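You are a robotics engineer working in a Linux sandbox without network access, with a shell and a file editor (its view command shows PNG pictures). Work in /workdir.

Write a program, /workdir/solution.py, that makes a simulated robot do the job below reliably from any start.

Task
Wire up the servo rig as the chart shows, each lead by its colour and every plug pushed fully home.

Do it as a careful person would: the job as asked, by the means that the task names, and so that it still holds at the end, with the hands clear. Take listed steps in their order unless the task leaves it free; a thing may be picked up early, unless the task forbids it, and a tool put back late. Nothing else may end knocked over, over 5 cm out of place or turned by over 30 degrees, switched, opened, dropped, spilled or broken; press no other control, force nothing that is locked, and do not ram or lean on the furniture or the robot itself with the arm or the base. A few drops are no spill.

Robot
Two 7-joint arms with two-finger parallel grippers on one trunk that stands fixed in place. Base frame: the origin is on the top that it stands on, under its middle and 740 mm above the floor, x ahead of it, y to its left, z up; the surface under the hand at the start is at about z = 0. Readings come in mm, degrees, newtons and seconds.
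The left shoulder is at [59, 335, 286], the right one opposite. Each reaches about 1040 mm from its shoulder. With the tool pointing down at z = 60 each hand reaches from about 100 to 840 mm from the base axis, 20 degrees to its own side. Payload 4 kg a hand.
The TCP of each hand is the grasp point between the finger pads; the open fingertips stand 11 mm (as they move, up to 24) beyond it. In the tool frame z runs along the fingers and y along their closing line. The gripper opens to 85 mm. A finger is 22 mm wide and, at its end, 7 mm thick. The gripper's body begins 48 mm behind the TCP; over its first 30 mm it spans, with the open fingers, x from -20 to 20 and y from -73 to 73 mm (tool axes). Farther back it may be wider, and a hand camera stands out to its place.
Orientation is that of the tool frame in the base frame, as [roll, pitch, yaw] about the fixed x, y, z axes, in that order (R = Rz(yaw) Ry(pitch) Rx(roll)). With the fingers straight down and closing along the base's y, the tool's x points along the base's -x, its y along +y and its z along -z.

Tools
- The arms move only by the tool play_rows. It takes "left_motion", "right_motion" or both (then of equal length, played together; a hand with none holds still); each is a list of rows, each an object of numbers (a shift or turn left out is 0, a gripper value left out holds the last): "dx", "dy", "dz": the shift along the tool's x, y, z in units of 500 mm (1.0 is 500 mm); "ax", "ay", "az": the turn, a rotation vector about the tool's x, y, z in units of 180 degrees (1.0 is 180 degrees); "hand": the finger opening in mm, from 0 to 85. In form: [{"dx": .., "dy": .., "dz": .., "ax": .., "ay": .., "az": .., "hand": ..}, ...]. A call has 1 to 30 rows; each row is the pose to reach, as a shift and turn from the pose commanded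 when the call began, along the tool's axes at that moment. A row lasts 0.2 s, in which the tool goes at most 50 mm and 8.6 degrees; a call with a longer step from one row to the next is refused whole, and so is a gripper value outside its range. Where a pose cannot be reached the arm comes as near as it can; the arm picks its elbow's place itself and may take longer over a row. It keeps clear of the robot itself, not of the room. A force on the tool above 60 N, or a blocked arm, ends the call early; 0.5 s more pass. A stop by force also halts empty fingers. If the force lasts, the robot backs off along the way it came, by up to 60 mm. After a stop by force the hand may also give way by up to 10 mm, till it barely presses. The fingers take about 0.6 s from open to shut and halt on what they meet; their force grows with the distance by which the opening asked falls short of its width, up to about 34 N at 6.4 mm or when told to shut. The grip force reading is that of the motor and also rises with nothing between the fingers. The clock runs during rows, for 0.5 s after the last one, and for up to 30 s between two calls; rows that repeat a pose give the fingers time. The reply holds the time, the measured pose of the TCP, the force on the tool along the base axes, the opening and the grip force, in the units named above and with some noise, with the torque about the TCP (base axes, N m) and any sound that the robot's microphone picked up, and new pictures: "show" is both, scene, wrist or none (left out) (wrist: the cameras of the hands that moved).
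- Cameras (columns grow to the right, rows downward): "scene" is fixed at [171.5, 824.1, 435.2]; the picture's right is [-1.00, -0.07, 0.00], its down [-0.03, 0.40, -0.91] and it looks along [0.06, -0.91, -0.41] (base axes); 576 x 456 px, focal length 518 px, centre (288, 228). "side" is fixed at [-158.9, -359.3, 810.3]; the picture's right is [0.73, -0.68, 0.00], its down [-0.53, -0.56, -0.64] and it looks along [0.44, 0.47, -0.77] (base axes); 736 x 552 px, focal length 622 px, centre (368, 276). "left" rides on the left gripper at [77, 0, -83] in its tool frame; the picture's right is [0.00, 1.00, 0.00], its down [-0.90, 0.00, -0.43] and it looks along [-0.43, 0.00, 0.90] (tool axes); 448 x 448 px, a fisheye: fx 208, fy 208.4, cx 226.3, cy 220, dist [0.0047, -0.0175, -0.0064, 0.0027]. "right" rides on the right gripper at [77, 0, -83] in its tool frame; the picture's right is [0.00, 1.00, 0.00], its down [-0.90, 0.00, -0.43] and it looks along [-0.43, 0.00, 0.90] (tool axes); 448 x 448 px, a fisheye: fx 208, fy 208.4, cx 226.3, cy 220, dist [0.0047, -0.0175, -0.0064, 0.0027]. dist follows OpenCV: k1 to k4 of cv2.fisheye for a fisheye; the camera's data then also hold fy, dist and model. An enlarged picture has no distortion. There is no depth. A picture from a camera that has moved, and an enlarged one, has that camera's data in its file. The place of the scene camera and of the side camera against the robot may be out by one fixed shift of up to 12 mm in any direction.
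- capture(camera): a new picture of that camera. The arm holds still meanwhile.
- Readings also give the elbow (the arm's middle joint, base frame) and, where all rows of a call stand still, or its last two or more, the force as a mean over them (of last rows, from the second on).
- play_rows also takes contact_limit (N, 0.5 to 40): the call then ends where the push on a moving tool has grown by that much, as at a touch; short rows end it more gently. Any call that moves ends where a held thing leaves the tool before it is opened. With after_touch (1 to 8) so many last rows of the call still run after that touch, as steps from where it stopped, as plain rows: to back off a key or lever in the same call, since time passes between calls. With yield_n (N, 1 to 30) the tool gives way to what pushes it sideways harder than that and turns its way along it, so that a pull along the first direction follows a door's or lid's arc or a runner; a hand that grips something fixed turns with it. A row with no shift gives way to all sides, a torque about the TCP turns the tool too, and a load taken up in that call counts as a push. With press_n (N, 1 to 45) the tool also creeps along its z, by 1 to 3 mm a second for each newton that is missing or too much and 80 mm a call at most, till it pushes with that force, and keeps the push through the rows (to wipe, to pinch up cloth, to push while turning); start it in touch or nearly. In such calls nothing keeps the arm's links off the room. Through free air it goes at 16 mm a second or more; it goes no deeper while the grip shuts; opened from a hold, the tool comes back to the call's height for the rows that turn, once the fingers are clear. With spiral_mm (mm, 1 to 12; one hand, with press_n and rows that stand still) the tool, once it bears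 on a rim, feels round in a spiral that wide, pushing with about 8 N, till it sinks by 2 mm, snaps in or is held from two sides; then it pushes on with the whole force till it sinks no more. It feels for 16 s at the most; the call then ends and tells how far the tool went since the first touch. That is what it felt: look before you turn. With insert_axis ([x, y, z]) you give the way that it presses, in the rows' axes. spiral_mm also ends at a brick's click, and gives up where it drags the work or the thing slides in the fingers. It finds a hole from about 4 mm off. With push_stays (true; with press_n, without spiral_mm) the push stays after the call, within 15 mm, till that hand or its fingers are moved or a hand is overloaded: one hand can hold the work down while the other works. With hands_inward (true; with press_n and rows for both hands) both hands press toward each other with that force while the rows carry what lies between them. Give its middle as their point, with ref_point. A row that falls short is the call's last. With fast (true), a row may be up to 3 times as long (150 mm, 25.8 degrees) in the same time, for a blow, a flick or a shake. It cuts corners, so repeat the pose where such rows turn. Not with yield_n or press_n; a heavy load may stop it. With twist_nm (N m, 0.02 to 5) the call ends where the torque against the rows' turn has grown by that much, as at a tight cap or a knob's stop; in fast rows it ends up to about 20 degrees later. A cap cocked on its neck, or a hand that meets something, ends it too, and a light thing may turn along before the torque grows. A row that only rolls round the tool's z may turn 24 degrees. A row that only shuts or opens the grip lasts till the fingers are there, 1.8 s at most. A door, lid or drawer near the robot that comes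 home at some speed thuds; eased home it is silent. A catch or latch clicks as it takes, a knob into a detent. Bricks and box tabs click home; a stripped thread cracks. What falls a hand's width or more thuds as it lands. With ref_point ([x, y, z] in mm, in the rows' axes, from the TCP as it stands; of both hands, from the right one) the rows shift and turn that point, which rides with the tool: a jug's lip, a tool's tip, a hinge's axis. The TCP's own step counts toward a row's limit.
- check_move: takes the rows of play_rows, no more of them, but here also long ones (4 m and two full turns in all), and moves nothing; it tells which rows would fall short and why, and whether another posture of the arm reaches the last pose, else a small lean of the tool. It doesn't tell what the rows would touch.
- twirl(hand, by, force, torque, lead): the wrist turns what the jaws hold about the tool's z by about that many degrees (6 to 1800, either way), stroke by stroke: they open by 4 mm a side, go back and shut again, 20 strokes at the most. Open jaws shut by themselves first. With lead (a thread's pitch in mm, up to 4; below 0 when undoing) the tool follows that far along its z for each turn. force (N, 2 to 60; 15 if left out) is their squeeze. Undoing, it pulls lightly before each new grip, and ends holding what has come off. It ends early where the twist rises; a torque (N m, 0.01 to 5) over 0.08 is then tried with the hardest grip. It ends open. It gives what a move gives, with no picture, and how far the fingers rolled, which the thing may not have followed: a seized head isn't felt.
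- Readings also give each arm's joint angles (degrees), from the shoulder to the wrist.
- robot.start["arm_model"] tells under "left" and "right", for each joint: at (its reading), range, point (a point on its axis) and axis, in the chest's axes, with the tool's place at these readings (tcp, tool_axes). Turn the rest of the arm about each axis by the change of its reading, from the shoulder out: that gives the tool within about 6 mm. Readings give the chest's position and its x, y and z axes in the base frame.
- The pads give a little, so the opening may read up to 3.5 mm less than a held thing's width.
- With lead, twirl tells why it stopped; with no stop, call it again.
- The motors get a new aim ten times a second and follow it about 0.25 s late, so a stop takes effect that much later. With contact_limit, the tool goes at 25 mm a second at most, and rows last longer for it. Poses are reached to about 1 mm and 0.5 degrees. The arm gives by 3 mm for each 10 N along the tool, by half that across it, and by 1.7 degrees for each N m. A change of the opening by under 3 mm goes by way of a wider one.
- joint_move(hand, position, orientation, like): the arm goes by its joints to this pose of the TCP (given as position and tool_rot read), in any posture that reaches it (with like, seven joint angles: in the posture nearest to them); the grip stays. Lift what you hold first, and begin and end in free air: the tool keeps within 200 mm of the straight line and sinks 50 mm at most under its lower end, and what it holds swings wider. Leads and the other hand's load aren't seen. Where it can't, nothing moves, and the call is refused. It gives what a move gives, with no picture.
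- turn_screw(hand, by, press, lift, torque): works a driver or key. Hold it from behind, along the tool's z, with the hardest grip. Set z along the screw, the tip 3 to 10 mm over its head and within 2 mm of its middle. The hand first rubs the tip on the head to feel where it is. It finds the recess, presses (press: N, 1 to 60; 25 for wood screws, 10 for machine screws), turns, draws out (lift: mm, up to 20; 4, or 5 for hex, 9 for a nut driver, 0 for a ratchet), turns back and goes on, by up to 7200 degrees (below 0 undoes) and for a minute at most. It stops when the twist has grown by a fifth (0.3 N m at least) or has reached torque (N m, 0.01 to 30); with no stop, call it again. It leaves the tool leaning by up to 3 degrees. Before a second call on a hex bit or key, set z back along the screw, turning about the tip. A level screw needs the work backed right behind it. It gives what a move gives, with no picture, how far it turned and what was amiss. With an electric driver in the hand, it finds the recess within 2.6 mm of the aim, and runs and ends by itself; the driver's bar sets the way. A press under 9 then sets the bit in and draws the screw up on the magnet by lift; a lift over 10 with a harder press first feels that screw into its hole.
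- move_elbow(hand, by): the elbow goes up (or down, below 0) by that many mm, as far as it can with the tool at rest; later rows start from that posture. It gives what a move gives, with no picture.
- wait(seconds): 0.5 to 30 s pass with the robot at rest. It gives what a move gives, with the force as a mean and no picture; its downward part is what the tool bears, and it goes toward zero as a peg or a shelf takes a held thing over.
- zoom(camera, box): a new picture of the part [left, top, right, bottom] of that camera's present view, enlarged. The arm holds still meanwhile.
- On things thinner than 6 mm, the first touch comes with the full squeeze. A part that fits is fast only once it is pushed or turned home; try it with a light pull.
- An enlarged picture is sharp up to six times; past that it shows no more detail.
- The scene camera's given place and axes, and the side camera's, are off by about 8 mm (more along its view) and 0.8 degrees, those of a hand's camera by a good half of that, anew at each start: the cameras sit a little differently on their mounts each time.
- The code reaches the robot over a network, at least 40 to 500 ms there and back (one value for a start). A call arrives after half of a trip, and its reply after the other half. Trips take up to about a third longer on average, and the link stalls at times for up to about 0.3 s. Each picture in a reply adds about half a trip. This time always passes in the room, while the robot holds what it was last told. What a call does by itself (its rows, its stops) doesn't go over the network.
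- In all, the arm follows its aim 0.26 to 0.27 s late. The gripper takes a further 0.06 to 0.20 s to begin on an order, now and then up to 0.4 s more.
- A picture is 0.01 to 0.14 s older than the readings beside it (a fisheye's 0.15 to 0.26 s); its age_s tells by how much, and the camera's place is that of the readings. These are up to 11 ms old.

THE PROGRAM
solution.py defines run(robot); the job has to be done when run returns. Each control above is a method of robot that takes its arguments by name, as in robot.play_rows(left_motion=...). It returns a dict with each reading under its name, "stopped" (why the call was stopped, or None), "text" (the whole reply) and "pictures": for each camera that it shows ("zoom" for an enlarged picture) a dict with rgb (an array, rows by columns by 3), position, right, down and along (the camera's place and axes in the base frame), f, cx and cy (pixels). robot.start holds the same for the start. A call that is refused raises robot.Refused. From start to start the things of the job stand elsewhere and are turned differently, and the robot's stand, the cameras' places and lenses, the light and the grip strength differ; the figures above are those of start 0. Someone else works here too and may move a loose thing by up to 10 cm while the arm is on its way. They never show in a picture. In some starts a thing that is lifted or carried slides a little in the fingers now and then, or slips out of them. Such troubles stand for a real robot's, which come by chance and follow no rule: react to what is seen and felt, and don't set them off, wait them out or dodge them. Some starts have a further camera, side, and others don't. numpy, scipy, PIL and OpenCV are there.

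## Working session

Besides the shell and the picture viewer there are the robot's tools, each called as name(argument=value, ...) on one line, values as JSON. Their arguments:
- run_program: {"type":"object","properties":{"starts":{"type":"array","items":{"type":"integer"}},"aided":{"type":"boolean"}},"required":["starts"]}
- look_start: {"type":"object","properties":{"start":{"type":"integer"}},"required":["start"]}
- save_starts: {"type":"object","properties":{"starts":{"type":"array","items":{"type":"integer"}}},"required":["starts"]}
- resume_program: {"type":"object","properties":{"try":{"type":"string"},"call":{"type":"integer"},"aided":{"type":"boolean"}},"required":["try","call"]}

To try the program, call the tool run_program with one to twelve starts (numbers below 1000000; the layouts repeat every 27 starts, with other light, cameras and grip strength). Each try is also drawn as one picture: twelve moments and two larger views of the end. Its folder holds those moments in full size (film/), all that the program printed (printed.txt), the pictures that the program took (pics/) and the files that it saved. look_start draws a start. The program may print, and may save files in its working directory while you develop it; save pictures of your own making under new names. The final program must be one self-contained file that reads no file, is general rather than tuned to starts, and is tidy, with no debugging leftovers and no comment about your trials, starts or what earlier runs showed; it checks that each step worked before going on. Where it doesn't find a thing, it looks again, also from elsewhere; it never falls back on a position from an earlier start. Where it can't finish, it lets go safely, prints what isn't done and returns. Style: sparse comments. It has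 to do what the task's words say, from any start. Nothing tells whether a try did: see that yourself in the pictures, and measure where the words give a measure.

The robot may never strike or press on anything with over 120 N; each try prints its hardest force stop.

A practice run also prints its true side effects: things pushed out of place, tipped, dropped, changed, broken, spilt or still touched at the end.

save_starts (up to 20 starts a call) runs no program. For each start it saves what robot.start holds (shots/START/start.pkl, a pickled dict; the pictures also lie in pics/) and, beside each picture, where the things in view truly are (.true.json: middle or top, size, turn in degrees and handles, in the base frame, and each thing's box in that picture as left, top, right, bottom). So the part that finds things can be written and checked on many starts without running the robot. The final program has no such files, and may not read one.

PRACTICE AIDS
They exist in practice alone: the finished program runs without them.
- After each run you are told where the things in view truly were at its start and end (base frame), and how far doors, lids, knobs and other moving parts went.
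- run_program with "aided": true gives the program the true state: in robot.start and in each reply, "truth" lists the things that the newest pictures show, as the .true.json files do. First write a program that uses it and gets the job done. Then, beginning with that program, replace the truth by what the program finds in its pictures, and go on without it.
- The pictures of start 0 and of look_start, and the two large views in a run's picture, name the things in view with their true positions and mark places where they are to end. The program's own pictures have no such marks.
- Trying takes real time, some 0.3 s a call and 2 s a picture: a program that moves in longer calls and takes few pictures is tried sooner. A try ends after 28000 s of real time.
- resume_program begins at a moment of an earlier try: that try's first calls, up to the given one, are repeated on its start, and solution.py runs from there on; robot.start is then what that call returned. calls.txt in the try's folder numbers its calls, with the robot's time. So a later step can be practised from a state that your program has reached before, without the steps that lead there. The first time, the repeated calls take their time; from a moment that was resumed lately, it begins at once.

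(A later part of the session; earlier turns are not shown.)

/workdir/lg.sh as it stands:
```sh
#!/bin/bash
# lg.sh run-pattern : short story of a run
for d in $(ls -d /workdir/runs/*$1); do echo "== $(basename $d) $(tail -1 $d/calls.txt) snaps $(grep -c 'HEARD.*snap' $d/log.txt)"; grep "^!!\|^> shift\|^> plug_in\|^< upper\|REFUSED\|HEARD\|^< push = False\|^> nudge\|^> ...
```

```bash
cd /workdir; ./lg.sh '021_*' | sed 's/  #[0-9]* [0-9]*s [lr] [0-9]* \[[^]]*\] HEARD snap |//g; s/< upper_first = //g; s/< push = False/x/g'
```

```text
== 021_start12 355 654.4 s joint_move snaps 8
[green red]|~green |~red |[blue yellow]|~blue |+COMPUTER|~yellow |+JOYSTICK|+DATA|+STICK|x|+SERVO|x|x|!! plug_in the green plug did not go into SERVO|+SERVO|!! grasp the fingers closed on 8 mm and not on the green plug|+SERVO|+MOTOR|+POWER|+DC|!! find no loose red plug is to be seen|+DC|
== 021_start14 303 600.5 s joint_move snaps 8
[green red]|~green |~red |[blue yellow]|~blue |+COMPUTER|~yellow |+JOYSTICK|+DATA|+STICK|!! grasp the fingers closed on 0 mm and not on the yellow plug|+STICK|+SERVO|+MOTOR|+POWER|+DC|
== 021_start15 317 630.5 s joint_move snaps 8
[green red]|~green |!! grasp the fingers closed on 7 mm and not on the green plug|~green |~red |[blue yellow]|~blue |+COMPUTER|~yellow |+JOYSTICK|+DATA|!! grasp the fingers closed on 0 mm and not on the blue plug|+DATA|x|+STICK|x|+SERVO|+MOTOR|x|+POWER|+DC|
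== 021_start18 352 678.1 s joint_move snaps 8
[green red]|~green |~red |[blue yellow]|~blue |!! grasp the fingers closed on 0 mm and not on the blue plug|~blue |+COMPUTER|~yellow |+JOYSTICK|+DATA|+STICK|+SERVO|x|x|!! plug_in the green plug did not go into SERVO|+SERVO|+MOTOR|+POWER|+DC|!! plug_in the red plug did not go into DC|+DC|
== 021_start22 301 563.4 s joint_move snaps 8
[green red]|~green |~red |[blue yellow]|~blue |!! grasp the fingers closed on 0 mm and not on the blue plug|~blue |+COMPUTER|~yellow |+JOYSTICK|+DATA|+STICK|+SERVO|+MOTOR|+POWER|+DC|
== 021_start23 302 699.7 s joint_move snaps 8
[green red]|~green |~red |[blue yellow]|~blue |+COMPUTER|~yellow |+JOYSTICK|+DATA|!! grasp the fingers closed on 0 mm and not on the blue plug|+DATA|+STICK|+SERVO|+MOTOR|+POWER|+DC|
== 021_start24 302 601.0 s play_rows snaps 4
[green red]|~green |!! grasp the fingers closed on 0 mm and not on the green plug|~green |~red |[blue yellow]|~blue |+COMPUTER|x|~yellow |+JOYSTICK|+DATA|+STICK|+SERVO|x|x|!! plug_in the green plug did not go into SERVO|+SERVO|> nudge green P(360.3,346.6/-3 0.89) [ 1.6 30. ]|!! nudge there was no room to grip the green plug|+SERVO|> nudge green P(362.3,372.3/-0 0.89) [ 0.2 30. ]|!! nudge there was no room to grip the green plug|+SERVO|> nudge green P(363.9,388.6/0 0.88) [  0.1 -30. ]|!! nudge there was no room to grip the green plug|+SERVO|> nudge green P(364.3,399.6/2 0.89) [-0.8 30. ]|!! nudge there was no room to grip the green plug|+SERVO|> nudge green P(363.7,416.8/2 0.89) [  1. -30.]|!! nudge there was no room to grip the green plug|+SERVO|> nudge green P(364.2,426.7/10 0.89) [-5.2 29.5]|!! nudge there was no room to grip the green plug|
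Not done: there was no room to grip the green plug
== 021_start25 320 613.4 s joint_move snaps 8
[green red]|~green |~red |!! grasp the fingers closed on 0 mm and not on the red plug|~red |[blue yellow]|~blue |+COMPUTER|~yellow |+JOYSTICK|+DATA|!! grasp the fingers closed on 0 mm and not on the blue plug|+DATA|+STICK|+SERVO|x|+MOTOR|+POWER|+DC|
== 021_start3 314 676.2 s joint_move snaps 8
[green red]|~green |~red |[blue yellow]|~blue |+COMPUTER|x|~yellow |!! grasp the fingers closed on 0 mm and not on the yellow plug|~yellow |!! grasp the fingers closed on 0 mm and not on the yellow plug|~yellow |+JOYSTICK|+DATA|+STICK|+SERVO|+MOTOR|+POWER|+DC|
== 021_start4 302 556.2 s play_rows snaps 2
[red green]|~red |> nudge red P(168.8,-16.6/95 1.00) [-29.9  -2.8]|!! nudge there was no room to grip the red plug|~red |~green |[blue yellow]|~blue |+COMPUTER|~yellow |+JOYSTICK|+DATA|> roll_over blue|!! roll_over the blue plug lay on its edge|+DATA|> roll_over blue|!! roll_over the blue plug lay on its edge|+DATA|> roll_over blue|!! roll_over the blue plug lay on its edge|+DATA|> roll_over blue|!! roll_over the blue plug lay on its edge|+DATA|> roll_over blue|!! roll_over the blue plug lay on its edge|+DATA|> roll_over blue|!! roll_over the blue plug lay on its edge|+DATA|> roll_over blue|!! roll_over the blue plug lay on its edge|
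Not done: the blue plug lay on its edge
== 021_start5 352 702.1 s joint_move snaps 8
[green red]|~green |~red |[blue yellow]|~blue |+COMPUTER|~yellow |+JOYSTICK|+DATA|!! grasp the fingers closed on 0 mm and not on the blue plug|+DATA|+STICK|+SERVO|x|x|!! plug_in the green plug did not go into SERVO|+SERVO|+MOTOR|+POWER|+DC|!! grasp the fingers closed on 0 mm and not on the red plug|+DC|
== 021_start9 43 80.4 s play_rows snaps 0
[red green]|~red |!! shift the left arm stopped short|!! recover the left arm stopped short|
Not done: the left arm stopped short
```

```bash
cd /workdir && ls && wc -l src/* && cat src/a_head.py src/b_vis.py
```

```text
aided.py
ba.py
ba2.py
base.py
build.sh
col.py
core.py
core_old.py
dbg.py
dev.py
exp.py
exp2.py
exp3.py
exp4.py
exp5.py
fk.py
geo.py
kv.py
lay.py
lg.py
lg.sh
lg2.sh
mont.py
mot.py
ov.py
pics
pv.py
runs
shots
solution.py
src
start0
survey.py
t.py
te.py
ts.py
tv.py
v
x.py
   57 src/a_head.py
  149 src/b_vis.py
   64 src/c_rig.py
  145 src/d_arm.py
  339 src/e_job.py
  754 total
"""Wires up the servo rig with the two hands and their cameras.

The leads start on the wrong halves of the table. The two that belong on the left are lifted
clear and laid aside, the other two are wired up, and then the first two are fetched back.
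"""
from collections import namedtuple

import cv2
import numpy as np
from scipy import ndimage
from scipy.optimize import least_squares, minimize
from scipy.spatial.transform import Rotation as Rot, Slerp

# The rig: sockets by their offset along the row from the controller's middle.
SOCKETS = {'SERVO': 310, 'POWER': 200, 'DC': 90, 'AUX': 45, 'STICK': 0, 'MOTOR': -45, 'DATA': -90,
           'JOYSTICK': -200, 'COMPUTER': -315}
SOCKET_Z, RING_RADIUS = 30.0, 10.0

# The chart, with each lead's arm, plug width, pin length, hanging length and range of hue.
Lead = namedtuple('Lead', 'device port arm width pin hang hue')
LEADS = {'red': Lead('POWER', 'DC', 'left', 14, 10, 520, (-40, 45)),
         'yellow': Lead('JOYSTICK', 'STICK', 'right', 14, 15, 520, (214, 300)),
         'green': Lead('SERVO', 'MOTOR', 'left', 14, 15, 640, (165, 214)),
         'blue': Lead('COMPUTER', 'DATA', 'right', 18, 10, 520, (105, 150))}
BODY, THICK = 26.0, 14.0

# The robot.
SIDE = {'left': 1, 'right': -1}
SHOULDER = np.array([60.0, 330.0, 286.0])
UPPER_ARM, FOREARM, HAND = 421.0, 314.0, 309.5
FINGERTIP, FINGER = 24.4, 7.0
ROW_KEYS = ('dx', 'dy', 'dz', 'ax', 'ay', 'az')


class Trouble(Exception):
    """A step did not go as intended."""


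def wrap(angle):
    return (angle + 180) % 360 - 180


def heading(yaw):
    return np.array([np.cos(np.radians(yaw)), np.sin(np.radians(yaw))])


def direction(vector):
    return np.degrees(np.arctan2(vector[1], vector[0]))


def distance(a, b):
    return np.linalg.norm(np.subtract(a[:2], b[:2]))


def tool(yaw):
    """The upright tool, turned to hold a plug that points along yaw."""
    return Rot.from_euler('yz', [180, yaw], degrees=True)
class View:
    """A hand camera's picture, with the camera's place corrected by the measured mount error."""

    def __init__(self, pic, mount=(0.0,) * 6):
        self.pic, self.rgb = pic, pic['rgb']
        u, _, vt = np.linalg.svd(np.stack([pic['right'], pic['down'], pic['along']], 1))
        self.eye = np.asarray(pic['position'], float) + u @ vt @ mount[:3]
        self.axes = u @ vt @ Rot.from_rotvec(mount[3:], degrees=True).as_matrix()

    def project(self, points):
        pic = self.pic
        x, y, z = np.moveaxis((np.asarray(points, float) - self.eye) @ self.axes, -1, 0)
        if pic.get('model') == 'fisheye':
            r = np.hypot(x, y) + 1e-9
            t = np.arctan2(r, z)
            s = t * np.polyval([*pic['dist'][::-1], 1.0], t * t) / r
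        else:
            s = 1 / np.maximum(z, 1e-3)
        return np.stack([pic['cx'] - 0.5 + pic['f'] * x * s, pic['cy'] - 0.5 + pic.get('fy', pic['f']) * y * s], -1)

    def sample(self, grid):
        uv = np.clip(self.project(grid), -9, 9999).astype(np.float32)
        return cv2.remap(self.rgb, uv[..., 0], uv[..., 1], cv2.INTER_LINEAR)

    def whiteness(self, points):
        u, v = np.moveaxis(self.project(points), -1, 0)
        return ndimage.map_coordinates(self.rgb.min(2).astype(np.float32), [v, u], order=1)


def lattice(origin, down, across, rows, columns):
    i, j = np.mgrid[:rows, :columns][..., None]
    return np.asarray(origin, float) + i * np.asarray(down, float) + j * np.asarray(across, float)


def chroma(rgb):
    level = np.log(rgb.astype(np.float32) + 6)
    return level[..., ::2] - level[..., 1:2]


def tints(rgb, wood):
    """For each lead, how far each pixel departs from the table's colour toward the lead's."""
    u, v = np.moveaxis(chroma(rgb) - wood, -1, 0)
    hue = (np.degrees(np.arctan2(v, u)) + 50) % 360 - 50
    hue[(hue > 150) & (rgb[..., 0] > 225)] = 250  # overexposed yellow leans to green
    warmth = u + 0.5 * v
    strength = {'red': warmth / 0.2, 'yellow': -warmth / 0.17, 'green': -warmth / 0.28,
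                'blue': (v - u) / 1.5 / (wood[0] - wood[1])}
    return {colour: np.where((hue > lead.hue[0]) & (hue <= lead.hue[1]) & (rgb.max(-1) > 20), strength[colour], 0)
            for colour, lead in LEADS.items()}


def block(along, across):
    a, b = (np.linspace(lo, hi, max(2, int((hi - lo) / 1.8) + 1)) for lo, hi in (along, across))
    return np.stack(np.meshgrid(a, b), -1).reshape(-1, 2)


def mirrored(along, across):
    points = block(along, across)
    return np.concatenate([points, points * [1, -1]])


def placed(points, at, yaw):
    """Points given along and across a plug, on the table. Takes arrays of places too."""
    return np.asarray(at, float)[..., None, :] + points @ np.array([heading(yaw), heading(yaw + 90)])


Plug = namedtuple('Plug', 'at yaw score')


class Plan:
    """A picture redrawn as a map of the table, with one layer for each lead."""

    def __init__(self, view, rig, centre, reach, height=THICK / 2):
        self.eye, self.origin, self.scale = view.eye, np.asarray(centre[:2], float) - reach, max(0.4, reach / 235)
        count = int(2 * reach / self.scale)
        self.grid = lattice([*self.origin, height], [self.scale, 0, 0], [0, self.scale, 0], count, count)
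        rgb = view.sample(self.grid)
        self.seen = rig.on_table(self.grid) & ndimage.binary_erosion(rgb.max(-1) > 8, iterations=3)
        self.rgb = cv2.GaussianBlur(rgb, (0, 0), 0.7)
        warm = self.seen & (self.rgb[..., 0] > 1.15 * self.rgb[..., 2])
        if warm.mean() < 0.03:
            raise Trouble('the table is not in view')
        self.wood = np.median(chroma(self.rgb[warm]), 0)
        self.layers = {}
        for colour, tint in tints(self.rgb, self.wood).items():
            tint = (tint * self.seen).astype(np.float32)
            full = np.clip(cv2.dilate(tint, self.disc(5)), 1.6, 3.0)
            self.layers[colour] = np.clip(2.5 * tint / full - 0.75, 0, 1)

    def disc(self, radius):
        return cv2.getStructuringElement(cv2.MORPH_ELLIPSE, (2 * round(radius / self.scale) + 1,) * 2)

    def mask(self, colour):
        return (self.layers[colour] > 0.5).astype(np.uint8)

    def read(self, layer, points):
        return ndimage.map_coordinates(layer, np.moveaxis((points - self.origin) / self.scale, -1, 0), order=1)

    def likeness(self, colour, at, yaw):
        """How well a plug's outline, swollen by the slant of the view, fits at these places."""
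        half = LEADS[colour].width / 2
        slant = (at - self.eye[:2]) @ np.array([heading(yaw), heading(yaw + 90)]).T / self.eye[2]
        swell = 0.4 * THICK * np.abs(slant)[..., None, :]

        def mean(*parts):
            points = np.concatenate(parts)
            points = points + swell * np.clip(points / [BODY / 2, half], -1, 1)
            return self.read(self.layers[colour], placed(points, at, yaw)).mean(-1)
        body = mean(block((-12.5, 12.5), (1 - half, half - 1)))
        tail = mean(block((-30, -16), (-1, 1)))
        around = mean(mirrored((-13, 13), (half + 1, half + 4)), mirrored((-22, -15), (5, half)))
        ahead = mean(block((14.5, 22), (1 - half, half - 1)))
        return body + 0.3 * tail - 0.5 * around - 0.5 * ahead - 0.3

    def plugs(self, colour, least):
        depth = cv2.distanceTransform(self.mask(colour), cv2.DIST_L2, 5) * self.scale
        skip = max(1, round(1.4 / self.scale))
        depth, seeds = depth[::skip, ::skip].ravel(), self.grid[::skip, ::skip, :2].reshape(-1, 2)
        seeds = seeds[np.argsort(-depth)[:min(1000, (depth > 3.5).sum())]]
        yaws = np.arange(-180, 180, 12.0)
        scores = np.stack([self.likeness(colour, seeds, yaw) for yaw in yaws], 1)
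        found = []
        while scores.max(initial=0) > least - 0.2:
            i, k = np.unravel_index(scores.argmax(), scores.shape)
            start = np.r_[seeds[i], yaws[k]]
            fit = minimize(lambda p: -self.likeness(colour, p[:2], p[2]), start, method='Nelder-Mead',
                           options={'initial_simplex': start + np.diag([2, 2, 8, 0])[:, :3], 'xatol': 0.1})
            if -fit.fun > least and all(distance(plug.at, fit.x) > 12 for plug in found):
                found.append(Plug(fit.x[:2], wrap(fit.x[2]), -fit.fun))
            own = placed(block((-20, 8), (0, 0)), fit.x[:2], fit.x[2])
            scores[np.linalg.norm(seeds[:, None] - np.r_[own, seeds[i:i + 1]], axis=2).min(1) < 9] = 0
        return sorted(found, key=lambda plug: -plug.score)

    def pieces(self, colour, other):
        """Into how many pieces a lead falls where it meets the other: more if it lies underneath."""
        _, labels, stats, _ = cv2.connectedComponentsWithStats(self.mask(colour))
        met = np.unique(labels[cv2.dilate(self.mask(other), self.disc(3)) > 0])
        return int((stats[met[met > 0], cv2.CC_STAT_AREA] * self.scale ** 2 > 25).sum())

    def room(self, colour, plug, back):
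        """The width that other plugs leave free to the left and right of a plug, this far behind its middle."""
        bulk = sum(cv2.morphologyEx(self.mask(c), cv2.MORPH_OPEN, self.disc(4.5)) for c in LEADS)
        gaps = np.arange(2.5, 22, 0.5)

        def free(side):
            strip = lattice([0, side * (LEADS[colour].width / 2 + gaps[0])], [0, side * 0.5], [1, 0], len(gaps), 25)
            taken = self.read(bulk, placed(strip - [back + 12, 0], plug.at, plug.yaw)).sum(1) > 1
            return gaps[taken].min(initial=gaps[-1])
        return np.array([free(1), free(-1)])
```

```bash
cd /workdir && cat src/c_rig.py src/d_arm.py
```

```text
class Rig(namedtuple('Rig', 'front middle')):
    """The row of boxes: the x of their fronts and the y of the controller's middle."""

    def socket(self, name):
        return np.array([self.front, self.middle + SOCKETS[name], SOCKET_Z])

    def rings(self):
        return np.array([self.socket(name) for name in SOCKETS])

    def on_table(self, points):
        x, y = points[..., 0], points[..., 1] - self.middle
        return (x > -110) & (x < np.where(y > 520, 600, self.front - 4)) & (y > -448) & (y < 1140)


def spokes(count):
    angle = np.linspace(0, 2 * np.pi, count, endpoint=False)
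    return np.stack([0 * angle, np.cos(angle), np.sin(angle)], 1)


def match_row(view, guess, span):
    """Where the row of white socket rings seems to be in one picture."""
    shifts = lattice([-span, -span, 0], [3, 0, 0], [0, 3, 0], 2 * span // 3, 2 * span // 3).reshape(-1, 3)
    centres = (shifts[:, None] + guess.rings())[:, :, None]
    contrast = view.whiteness(centres + 6.5 * spokes(8)) - view.whiteness(centres + 14 * spokes(8))
    score = np.clip(np.percentile(contrast, 25, axis=-1), 0, 60).mean(-1)
    return Rig(*(guess + shifts[score.argmax(), :2]))


def fit_ring(view, centre):
    """The middle of a socket's ring from its rim, or None if the rim is not plain to see."""
    rays, radii = spokes(48), np.arange(7, 14, 0.1)
    _, c, s = rays.T
    basis = np.stack([1 + 0 * c, c, s, c * c - s * s, c * s], 1)
    for _ in range(3):
        profile = view.whiteness(centre + rays[:, None] * radii[:, None])
        rim = radii[ndimage.gaussian_filter1d(profile, 5, axis=1, order=1).argmin(1)]
        fit = least_squares(lambda p: basis @ p - rim, [RING_RADIUS, 0, 0, 0, 0], loss='cauchy', f_scale=0.3)
        centre = centre + [0, *fit.x[1:3]]
    return centre if fit.fun.std() < 0.45 and abs(fit.x[0] - RING_RADIUS) < 1.5 else None


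def sight_rings(view, rig):
    """The rings that a picture shows, as their numbers and their pixels."""
    rings = [fit_ring(view, centre) for centre in rig.rings()]
    numbers = [k for k, ring in enumerate(rings) if ring is not None]
    return numbers, view.project(np.reshape([rings[k] for k in numbers], (-1, 3)))


def fit_rig(sightings, guess):
    """The rig's place and both cameras' mount errors that best explain the rings seen."""
    def unpack(x):
        return Rig(*(guess + x[:2])), dict(zip(SIDE, x[2:].reshape(2, 6)))

    def misfit(x):
        rig, mounts = unpack(x)
        misses = [(View(pic, mounts[name]).project(rig.rings()[numbers]) - pixels).ravel()
                  for name, pic, numbers, pixels in sightings]
        return np.concatenate(misses + [mount / [50, 50, 50, 5, 5, 5] for mount in mounts.values()])
    fit = least_squares(misfit, np.zeros(14), loss='soft_l1', f_scale=0.2)
    if np.median(np.abs(fit.fun)) > 0.6:
        raise Trouble('the pictures of the sockets do not agree')
    return unpack(fit.x)


def needed_lean(radius, height):
    """The least outward lean of the tool, in radians, at which elbow and wrist stay in range."""
    lean = np.radians(np.arange(-40, 100, 0.25))
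    out, up = radius - HAND * np.sin(lean), height + HAND * np.cos(lean) - SHOULDER[2]
    span = np.hypot(out, up)
    corner = np.arccos(np.clip((FOREARM ** 2 + span ** 2 - UPPER_ARM ** 2) / (2 * FOREARM * span), -1, 1))
    wrist = np.degrees(np.pi - lean - np.arctan2(out, up) - corner)
    excess = np.maximum(span - 700, 0) + np.maximum(250 - span, 0) + 5 * np.maximum(wrist - 105, 0)
    return lean[(excess + np.abs(lean)).argmin()]


class Link:
    """Passes calls to the robot and keeps the newest readings and the sounds heard."""

    def __init__(self, robot):
        self.robot, self.state, self.heard = robot, robot.start, ''

    def call(self, control, **arguments):
        try:
            reply = getattr(self.robot, control)(**arguments)
        except self.robot.Refused as refusal:
            raise Trouble(f'{control} was refused: {refusal}') from None
        self.state = {**self.state, **reply}
        self.heard += ' ' + str(reply.get('heard', ''))
        return reply


class Arm:
    """An arm with its gripper and camera. A pose is (x, y, z, yaw)."""

    def __init__(self, link, name):
        self.link, self.name, self.side = link, name, SIDE[name]
        self.base = SHOULDER[:2] * [1, self.side]
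        self.mount, self.yaw, self.holding = np.zeros(6), 0.0, False
        self.first = link.state['pictures'][name], self.position, self.turn

    def read(self, what):
        return np.array(self.link.state[f'{self.name}_{what}'], float)

    @property
    def position(self):
        return self.read('position')

    @property
    def turn(self):
        return Rot.from_euler('xyz', self.read('tool_rot'), degrees=True)

    def bearing(self, point):
        return direction(point[:2] - self.base)

    def lean(self, point):
        return needed_lean(distance(point, self.base), point[2])

    def posture(self, pose):
        return Rot.from_rotvec(np.r_[heading(self.bearing(pose) - 90), 0] * self.lean(pose)) * tool(pose[3])

    def unwound(self, pose, last):
        """The pose with its yaw on a turn that the wrist can reach, as near as may be to the last yaw."""
        yaws = last + wrap(pose[3] - last) + np.array([0, -360, 360, -720, 720])
        twists = self.side * (yaws - self.bearing(pose))
        return np.r_[pose[:3], yaws[(twists > -25) & (twists < 360)][0]]

    def play(self, rows, **options):
        stopped = self.link.call('play_rows', **{f'{self.name}_motion': rows}, **options)['stopped']
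        if self.holding and self.read('opening') < 9:
            self.holding = False
            raise Trouble('the plug has slipped from the fingers')
        return stopped

    def follow(self, points, turns, hand=None, rest=0, **options):
        back = self.turn.inv()
        steps = np.c_[back.apply(points - self.position) / 500, (back * turns).as_rotvec() / np.pi]
        rows = [dict(zip(ROW_KEYS, step), **({} if hand is None else {'hand': float(hand)})) for step in steps.tolist()]
        return self.play(rows + rows[-1:] * rest, **options)

    def feel(self, point, turn, step, limit, rest=0):
        """Goes straight to the point or until it meets something; tells whether it did."""
        count = int(np.clip(np.ceil(np.linalg.norm(point - self.position) / step), 1, 28))
        points = np.linspace(self.position, point, count + 1)[1:]
        return bool(self.follow(points, Rot.concatenate([turn] * count), rest=rest, contact_limit=limit))

    def route(self, poses):
        """A fine path through the poses that keeps off the arm's own base."""
        path, end = [], np.r_[self.position, self.yaw]
        for mark in poses:
            start, end = end, self.unwound(np.array(mark, float), end[3])
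            least = min(245, distance(start, self.base), distance(end, self.base))
            for pose in np.linspace(start, end, 60):
                bearing = self.bearing(pose)
                pose[:2] = self.base + heading(bearing) * max(least, distance(pose, self.base))
                pose[3] = bearing + self.side * np.clip(self.side * (pose[3] - bearing), -30, 365)
                path.append(pose)

    def travel(self, *poses, step=40.0, gentle=False, hand=None, rest=0):
        """Moves through the poses; gently, every call eases in and out so that a hanging lead stays calm."""
        path = self.route(poses)
        turns = Rot.concatenate([self.turn] + [self.posture(pose) for pose in path[1:]])
        effort = np.maximum(np.linalg.norm(np.diff(path[:, :3], axis=0), axis=1) / step,
                            np.degrees((turns[:-1].inv() * turns[1:]).magnitude()) / 7)
        effort = np.r_[0, np.cumsum(effort + 1e-6)]
        rows = effort[-1] * (np.pi / 2 if gentle else 1)
        calls = int(np.ceil(rows / (29 if gentle else 25)))
        count = max(int(np.ceil(rows / calls)), 14 if gentle else 1)
        share = np.arange(1, count + 1) / count
        if gentle:
            share = (1 - np.cos(np.pi * share)) / 2
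        for k in range(calls):
            when = (k + share) / calls * effort[-1]
            way = np.stack([np.interp(when, effort, column) for column in path.T], 1)
            aims = Slerp(effort, turns)(np.minimum(when, effort[-1]))
            try:
                self.follow(way[:, :3], aims, hand, rest if k == calls - 1 else 0)
            finally:
                self.yaw = way[(aims.inv() * self.turn).magnitude().argmin(), 3]
            if np.linalg.norm(self.position - way[-1, :3]) > 12 or (aims[-1].inv() * self.turn).magnitude() > 0.15:
                raise Trouble(f'the {self.name} arm stopped short')

    def grip(self, opening):
        self.holding = False
        self.play([{'hand': float(opening)}])
        return self.read('opening')

    def stow(self):
        """Goes to a pose beside the work, in a posture from which all of the table is in reach."""
        if self.side * self.position[1] < 300:
            self.travel([290, self.side * 330, 220, self.side * 45])
        self.link.call('joint_move', hand=self.name, position=[230, self.side * 600, 140],
                       orientation=[180, 0, 180 + self.side * 75], like=[-58, 18, 0, 127, 0, 35, 163])
        self.yaw = self.side * 75

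    def look(self):
        return View(self.link.call('capture', camera=self.name)['pictures'][self.name], self.mount)

    def zoom(self, point, reach):
        pic, position, turn = self.first
        around = np.r_[point[:2], THICK / 2] + reach * np.roll(spokes(8), -1, 1)
        pixels = View(pic, self.mount).project((turn * self.turn.inv()).apply(around - self.position) + position)
        size = len(pic['rgb'])
        half = int(np.clip(np.ptp(pixels, axis=0).max() / 2, 36, 130))
        u, v = np.clip((pixels.min(0) + pixels.max(0)) / 2, half, size - half).astype(int).tolist()
        reply = self.link.call('zoom', camera=self.name, box=[u - half, v - half, u + half, v + half])
        return View(reply['pictures']['zoom'], self.mount)
```

```bash
cd /workdir && cat src/e_job.py
```

```text
Hold = namedtuple('Hold', 'nose drop square')


class Job:
    def __init__(self, robot):
        self.link = Link(robot)
        self.arms = {name: Arm(self.link, name) for name in SIDE}
        self.rig, self.arm, self.sightings = None, None, []
        self.wired, self.expected = set(), {}

    def use(self, name):
        """Only one arm is out at a time."""
        if self.arm not in (None, self.arms[name]):
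            self.arm.stow()
        self.arm = self.arms[name]
        return self.arm

    def prepare(self):
        for arm in self.arms.values():
            x, y, z = arm.position
            arm.travel([min(x, 330), y, z, 0], [300, arm.side * 330, 260, arm.side * 20])
            arm.stow()

    def calibrate(self, name):
        arm = self.use(name)
        if self.rig is None:
            arm.travel([290, 0, 190, 0], hand=85, rest=1)
            self.rig = match_row(arm.look(), Rig(430, 0), 150)
        for back, across, height, yaw in [(100, 190, 130, 0), (100, 60, 110, 90), (90, -40, 110, -35), (110, 0, 190, 0)]:
            arm.travel([self.rig.front - back, self.rig.middle + arm.side * across, height, arm.side * yaw],
                       hand=85, rest=1)
            view = arm.look()
            self.sightings.append((name, view.pic, *sight_rings(view, match_row(view, self.rig, 18))))
        self.rig, mounts = fit_rig(self.sightings, self.rig)
        for other, mount in mounts.items():
            self.arms[other].mount = mount
        return self.rig

    # Looking

    def posts(self, name, near):
        """Poses from which an arm overlooks the table, the one nearest to the point first."""
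        side = SIDE[name]
        posts = [[self.rig.front - 110, self.rig.middle + side * y, 190, 0] for y in (-130, 60, 250)]
        if name == 'left':
            posts += [[200, 680, 230, 90], [180, 900, 200, 90]]
        return sorted(posts, key=lambda post: distance(post[:2] - 50 * heading(post[3]), near))

    def survey(self, post):
        self.arm.travel(post, hand=50, rest=1)
        view = self.arm.look()
        return Plan(view, self.rig, view.eye, 340)

    def close_up(self, point, reach, **options):
        return Plan(self.arm.zoom(point, reach), self.rig, point, reach, **options)

    def loose(self, plan, colour, least, centre, reach):
        return [plug for plug in plan.plugs(colour, least) if distance(plug.at, centre) < reach
                and all(distance(plug.at, self.rig.socket(socket)) > 28 for socket in self.wired)]

    def find(self, colour):
        """The loose plugs of a lead, from the first post that shows any."""
        own = LEADS[colour].arm
        doubtful = []
        for name in sorted(SIDE, key=own.__ne__):
            for post in self.posts(name, self.expected[colour]):
                self.use(name)
                found, tiles = [], []
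                for guess in self.loose(self.survey(post), colour, 0.45, post, 380)[:5]:
                    if len(found) < self.missing(colour) and all(distance(guess.at, tile) > 45 for tile in tiles):
                        tiles.append(guess.at)
                        for plug in self.loose(self.close_up(guess.at, 85), colour, 0.5, guess.at, 55):
                            if all(distance(plug.at, other.at) > 12 for other in found):
                                (found if plug.score > 0.72 else doubtful).append(plug)
                if found:
                    return found
        if not doubtful:
            raise Trouble(f'no loose {colour} plug is to be seen')
        return [max(doubtful, key=lambda plug: plug.score)]

    def missing(self, colour):
        return len({LEADS[colour].device, LEADS[colour].port} - self.wired)

    def upper_first(self, pair):
        """Two leads in the order in which they can be lifted off each other."""
        arm = self.use(LEADS[pair[0]].arm)
        plan = self.survey([self.rig.front - 110, self.rig.middle - arm.side * 150, 190, 0])
        near = [cv2.dilate(plan.mask(colour), plan.disc(5)) > 0 for colour in pair]
        spots, votes = plan.grid[near[0] & near[1]], 0
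        for _ in range(3):
            if len(spots):
                spot = min(spots, key=lambda point: distance(point, plan.eye))
                tile = self.close_up(spot, 70)
                votes += tile.pieces(*pair) - tile.pieces(*pair[::-1])
                spots = spots[np.linalg.norm(spots - spot, axis=1) > 55]
        return pair[::-1] if votes > 0 else pair

    # Handling plugs

    def take(self, colour, rank):
        """Picks up the loose plug of a lead that ranks first."""
        plug = min(self.find(colour), key=rank)
        self.expected[colour] = plug.at
        own = self.arms[LEADS[colour].arm]
        if distance(plug.at, own.base) > 780:
            self.use(next(name for name in SIDE if name != own.name))
            self.grasp(colour, plug)
            self.carry([self.rig.front - 120, self.rig.middle, 45, 0])
            self.put_down(colour)
            raise Trouble(f'the {colour} plug had to be handed over')
        self.use(own.name)
        return self.grasp(colour, plug)

    def hover(self, colour, plug):
        """Looks at a plug from straight behind it until it lies where it is thought to."""
        for _ in range(3):
            self.arm.travel([*plug.at, 120, plug.yaw], hand=LEADS[colour].width + 14, rest=1)
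            plan, last = self.close_up(plug.at, 70), plug
            plug = max(self.loose(plan, colour, 0.5, last.at, 40), default=None,
                       key=lambda seen: seen.score - distance(seen.at, last.at) / 60)
            if plug is None:
                break
            if distance(plug.at, last.at) < 10 and abs(wrap(plug.yaw - last.yaw)) < 15:
                return plan, plug
        raise Trouble(f'the {colour} plug is not where it was')

    def grasp(self, colour, plug):
        arm, width = self.arm, LEADS[colour].width
        plan, plug = self.hover(colour, plug)
        ahead, left = heading(plug.yaw), heading(plug.yaw + 90)
        if abs(plug.at[1] - self.rig.middle) < 420 and plug.at[0] + np.abs(ahead) @ [14, width / 2 + 42] > self.rig.front:
            self.nudge(colour, plug, np.array([-50, 0]))
        for back in (4, 10, 17):
            room = plan.room(colour, plug, back)
            if room.min() >= FINGER + 2:
                break
        else:
            self.nudge(colour, plug, 30 * left * (1 if room[0] > room[1] else -1))
        gaps = (room - FINGER) / 2
        at = plug.at - back * ahead + left * (gaps[0] - gaps[1]) / 2
        arm.travel([*at, 55, plug.yaw], hand=width + gaps.sum(), rest=1)
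        turn = arm.posture(np.r_[at, FINGERTIP, plug.yaw])
        if arm.feel(np.r_[at, 35], turn, 5, 6):
            arm.travel([*at, 60, plug.yaw])
            self.nudge(colour, plug, 30 * left * (1 if room[0] > room[1] else -1))
        # Lightly held, the plug slides up the pads until it lies flat on the table.
        arm.grip(width - 2)
        arm.feel(np.r_[at, 18.5], turn, 0.8, 25, rest=1)
        opening = arm.grip(0)
        if not 11 < opening < width + 2:
            raise Trouble(f'the fingers closed on {opening:.0f} mm and not on the {colour} plug')
        arm.holding = True
        drop = arm.position[2] - THICK / 2
        arm.travel([*at, 50, plug.yaw])
        if opening < width - 2:
            self.roll_over(colour)
        return Hold(BODY / 2 + back, drop, back < 15 and drop < 23 and abs(arm.lean(np.r_[at, FINGERTIP])) < 0.03)

    def nudge(self, colour, plug, shift):
        """Slides a plug out of a tight spot under the closed fingertips."""
        arm = self.arm
        yaw = plug.yaw if abs(shift[0]) < 40 else 0
        arm.travel([*plug.at, 90, yaw], hand=0, rest=2)
        arm.travel([*plug.at, 55, yaw])
        if arm.feel(np.r_[plug.at, 30], arm.turn, 2, 3):
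            way = arm.position + np.outer(np.clip(np.arange(-5, 15) / 14, 0, 1), [*shift, 0])
            arm.follow(way, Rot.concatenate([arm.turn] * len(way)), press_n=5)
        arm.travel([*arm.position[:2], 120, yaw])
        self.expected[colour] = arm.position[:2]
        raise Trouble(f'there was no room to grip the {colour} plug')

    def roll_over(self, colour):
        """Lays a flat plug that was found on its edge down on its face."""
        arm = self.arm
        spot = np.array([self.rig.front - 120, self.rig.middle - 150, 70])
        self.carry([*spot, 0])
        turns = Rot.from_euler('x', np.linspace(0, -65, 11)[1:, None], degrees=True) * tool(0)
        arm.follow(np.tile(spot, (10, 1)), turns)
        arm.feel(spot - [0, 0, 32], turns[-1], 4, 5)
        arm.grip(34)
        arm.feel(spot + [0, 40, 30], turns[-1], 5, 15)
        arm.travel([*spot[:2], 120, 0])
        self.expected[colour] = spot
        raise Trouble(f'the {colour} plug lay on its edge')

    def carry(self, goal):
        """Carries a plug above the other leads, well in front of the arm's base."""
        arm = self.arm
        start = arm.position[:2]
        marks = [np.r_[min(goal[0], self.rig.front - 70), goal[1], 110, goal[3]]]
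        if start[1] > 520 > goal[1]:
            marks.insert(0, np.r_[self.rig.front - 70, 520, 170, 60])
        height = np.clip(distance(start, goal) / 2, 80, 170)
        arm.travel(np.r_[start + 0.3 * (marks[0][:2] - start), height, arm.yaw], *marks, goal, step=25)

    def put_down(self, colour):
        arm = self.arm
        at = arm.position[:2]
        arm.feel(np.r_[at, FINGERTIP], arm.turn, 4, 5)
        arm.grip(LEADS[colour].width + 14)
        self.expected[colour] = at
        arm.travel([*at, 120, arm.yaw])

    # Moving whole leads

    def lane(self, colour):
        """A U-shaped track on the free end of the table."""
        bearing = {'red': 95, 'green': 72}[colour]
        leg, yaw = (LEADS[colour].hang - 130) / 2, bearing + 25
        shape = np.array([[0, -90], [-leg, -90], [-leg - 32, -77], [-leg - 45, -45], [-leg - 32, -13], [-leg, 0], [0, 0]])
        return np.c_[placed(shape, SHOULDER[:2] + 570 * heading(bearing), yaw), yaw + np.array([180, 180, 135, 90, 45, 0, 0])]

    def bay(self, colour, landing):
        """A U-shaped track in front of the rig that ends at the lead's device."""
        front, middle = self.rig
        first, last = middle + landing, middle + SOCKETS[LEADS[colour].device]
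        track = np.array([[front - 125, first, -180], [front - 200, first, -170], [front - 225, first - 35, -90],
                          [front - 170, last + 10, -30], [front - 70, last, 0]])
        base = self.arms['right'].base
        for pose in track:
            pose[:2] = base + heading(direction(pose[:2] - base)) * max(245, distance(pose, base))
        return track

    def shift(self, colour, track):
        """Lifts a lead clear by one plug and lays it down again along the track."""
        self.take(colour, lambda plug: plug.at[0])
        arm, hang, front = self.arm, LEADS[colour].hang, self.rig.front
        high, yaw = hang + 100, arm.yaw
        peel, above = (np.minimum(arm.position[:2] - back * heading(yaw), [front - 70, np.inf]) for back in (130, 30))
        arm.travel([*peel, 280, yaw], [*above, high - 170, yaw], gentle=True)
        arm.travel([*above, high, yaw], gentle=True, step=15)
        if above[1] < 550 < track[0, 1]:
            arm.travel([front - 110, max(150, above[1]), high, 110], [front - 110, 550, high, 180], gentle=True)
        for height in (high, hang - 10):
            arm.travel(np.insert(track[0], 2, height), gentle=True)
        run = np.r_[0, np.cumsum(np.linalg.norm(np.diff(track[:, :2], axis=0), axis=1))]
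        arm.travel(*np.insert(track, 2, np.interp(run, [0, run[-1]], [hang - 10, 45]), axis=1), step=25)
        self.put_down(colour)
        if track[0, 1] > 550:
            arm.stow()

    # Plugging in

    def push(self, goal):
        """Pushes the held plug toward its socket; tells whether it snapped home."""
        arm, mark = self.arm, len(self.link.heard)
        arm.feel(np.r_[goal[0] + 14, arm.position[1:]], arm.turn, 2, 20)
        return self.snapped(mark)

    def snapped(self, mark):
        sounds = self.link.heard[mark:]
        return sounds.rfind('snap') > sounds.rfind('pop')

    def plug_in(self, colour, socket):
        lead, hole = LEADS[colour], self.rig.socket(socket)
        hold = self.take(colour, lambda plug: distance(plug.at, hole))
        arm = self.arm
        if hold.square:
            goal = hole + [-hold.nose, 0, hold.drop]
            ready = goal - [lead.pin + 5, 0, 0]
            self.carry([*(ready - [20, 0, 0]), 0])
            arm.travel([*ready, 0], rest=1)
            mark = len(self.link.heard)
            if not self.push(goal):
                arm.play([{}] * 5, press_n=20, spiral_mm=4, insert_axis=[-1, 0, 0])
                if not self.snapped(mark):
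                    self.push(goal)
            if self.snapped(mark):
                self.wired.add(socket)
                return self.let_go(colour)
            arm.feel(arm.position - [lead.pin + 15, 0, 0], arm.turn, 3, 35)
        self.carry([hole[0] - 85, hole[1], 45, 0])
        self.put_down(colour)
        raise Trouble(f'the {colour} plug did not go into {socket}')

    def let_go(self, colour):
        arm = self.arm
        arm.grip(LEADS[colour].width + 14)
        x, y, z = arm.position
        arm.travel([x - 3, y, z + 40, 0], [self.rig.front - 70, y, 140, 0])

    # The whole job

    def recover(self):
        """Gets the hand empty and clear after a step has gone wrong."""
        arm = self.arm
        if arm.holding:
            arm.travel([min(arm.position[0], self.rig.front - 70), arm.position[1], 60, arm.yaw], step=25)
            arm.feel(np.r_[arm.position[:2], FINGERTIP], arm.turn, 4, 5)
        arm.grip(max(arm.read('opening'), 30))
        arm.travel([*arm.position[:2], max(arm.position[2], 130), arm.yaw])

    def attempt(self, step, *arguments):
        for tries_left in range(6, -1, -1):
            try:
                return step(*arguments)
            except Trouble:
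                self.recover()
                if not tries_left:
                    raise

    def work(self):
        self.prepare()
        for name in ('right', 'left'):
            self.calibrate(name)
        for colour, lead in LEADS.items():
            self.expected[colour] = [250, self.rig.middle - 100 * SIDE[lead.arm]]
        for colour in self.attempt(self.upper_first, ('green', 'red')):
            self.attempt(self.shift, colour, self.lane(colour))
        pair = self.attempt(self.upper_first, ('blue', 'yellow'))
        for colour, landing in zip(pair, (-130, -40)):
            self.attempt(self.shift, colour, self.bay(colour, landing))
            self.attempt(self.plug_in, colour, LEADS[colour].device)
        for colour in ('blue', 'yellow'):
            self.expected[colour] = [self.rig.front - 100, self.rig.middle - 90]
            self.attempt(self.plug_in, colour, LEADS[colour].port)
        for colour in ('green', 'red'):
            for socket in (LEADS[colour].device, LEADS[colour].port):
                self.attempt(self.plug_in, colour, socket)
        self.survey([self.rig.front - 110, self.rig.middle, 190, 0])
        for colour in ('red', 'green', 'yellow', 'blue'):
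            for socket in (LEADS[colour].device, LEADS[colour].port):
                self.seated(colour, socket)
        self.arm.stow()

    def seated(self, colour, socket):
        hole = self.rig.socket(socket)
        self.use(LEADS[colour].arm).travel([hole[0] - 30, hole[1], 140, 0], hand=50, rest=1)
        self.close_up(hole - [20, 0, 0], 60, height=SOCKET_Z)


def run(robot):
    job = Job(robot)
    try:
        job.work()
    except Trouble as trouble:
        print('Not done:', trouble)
```

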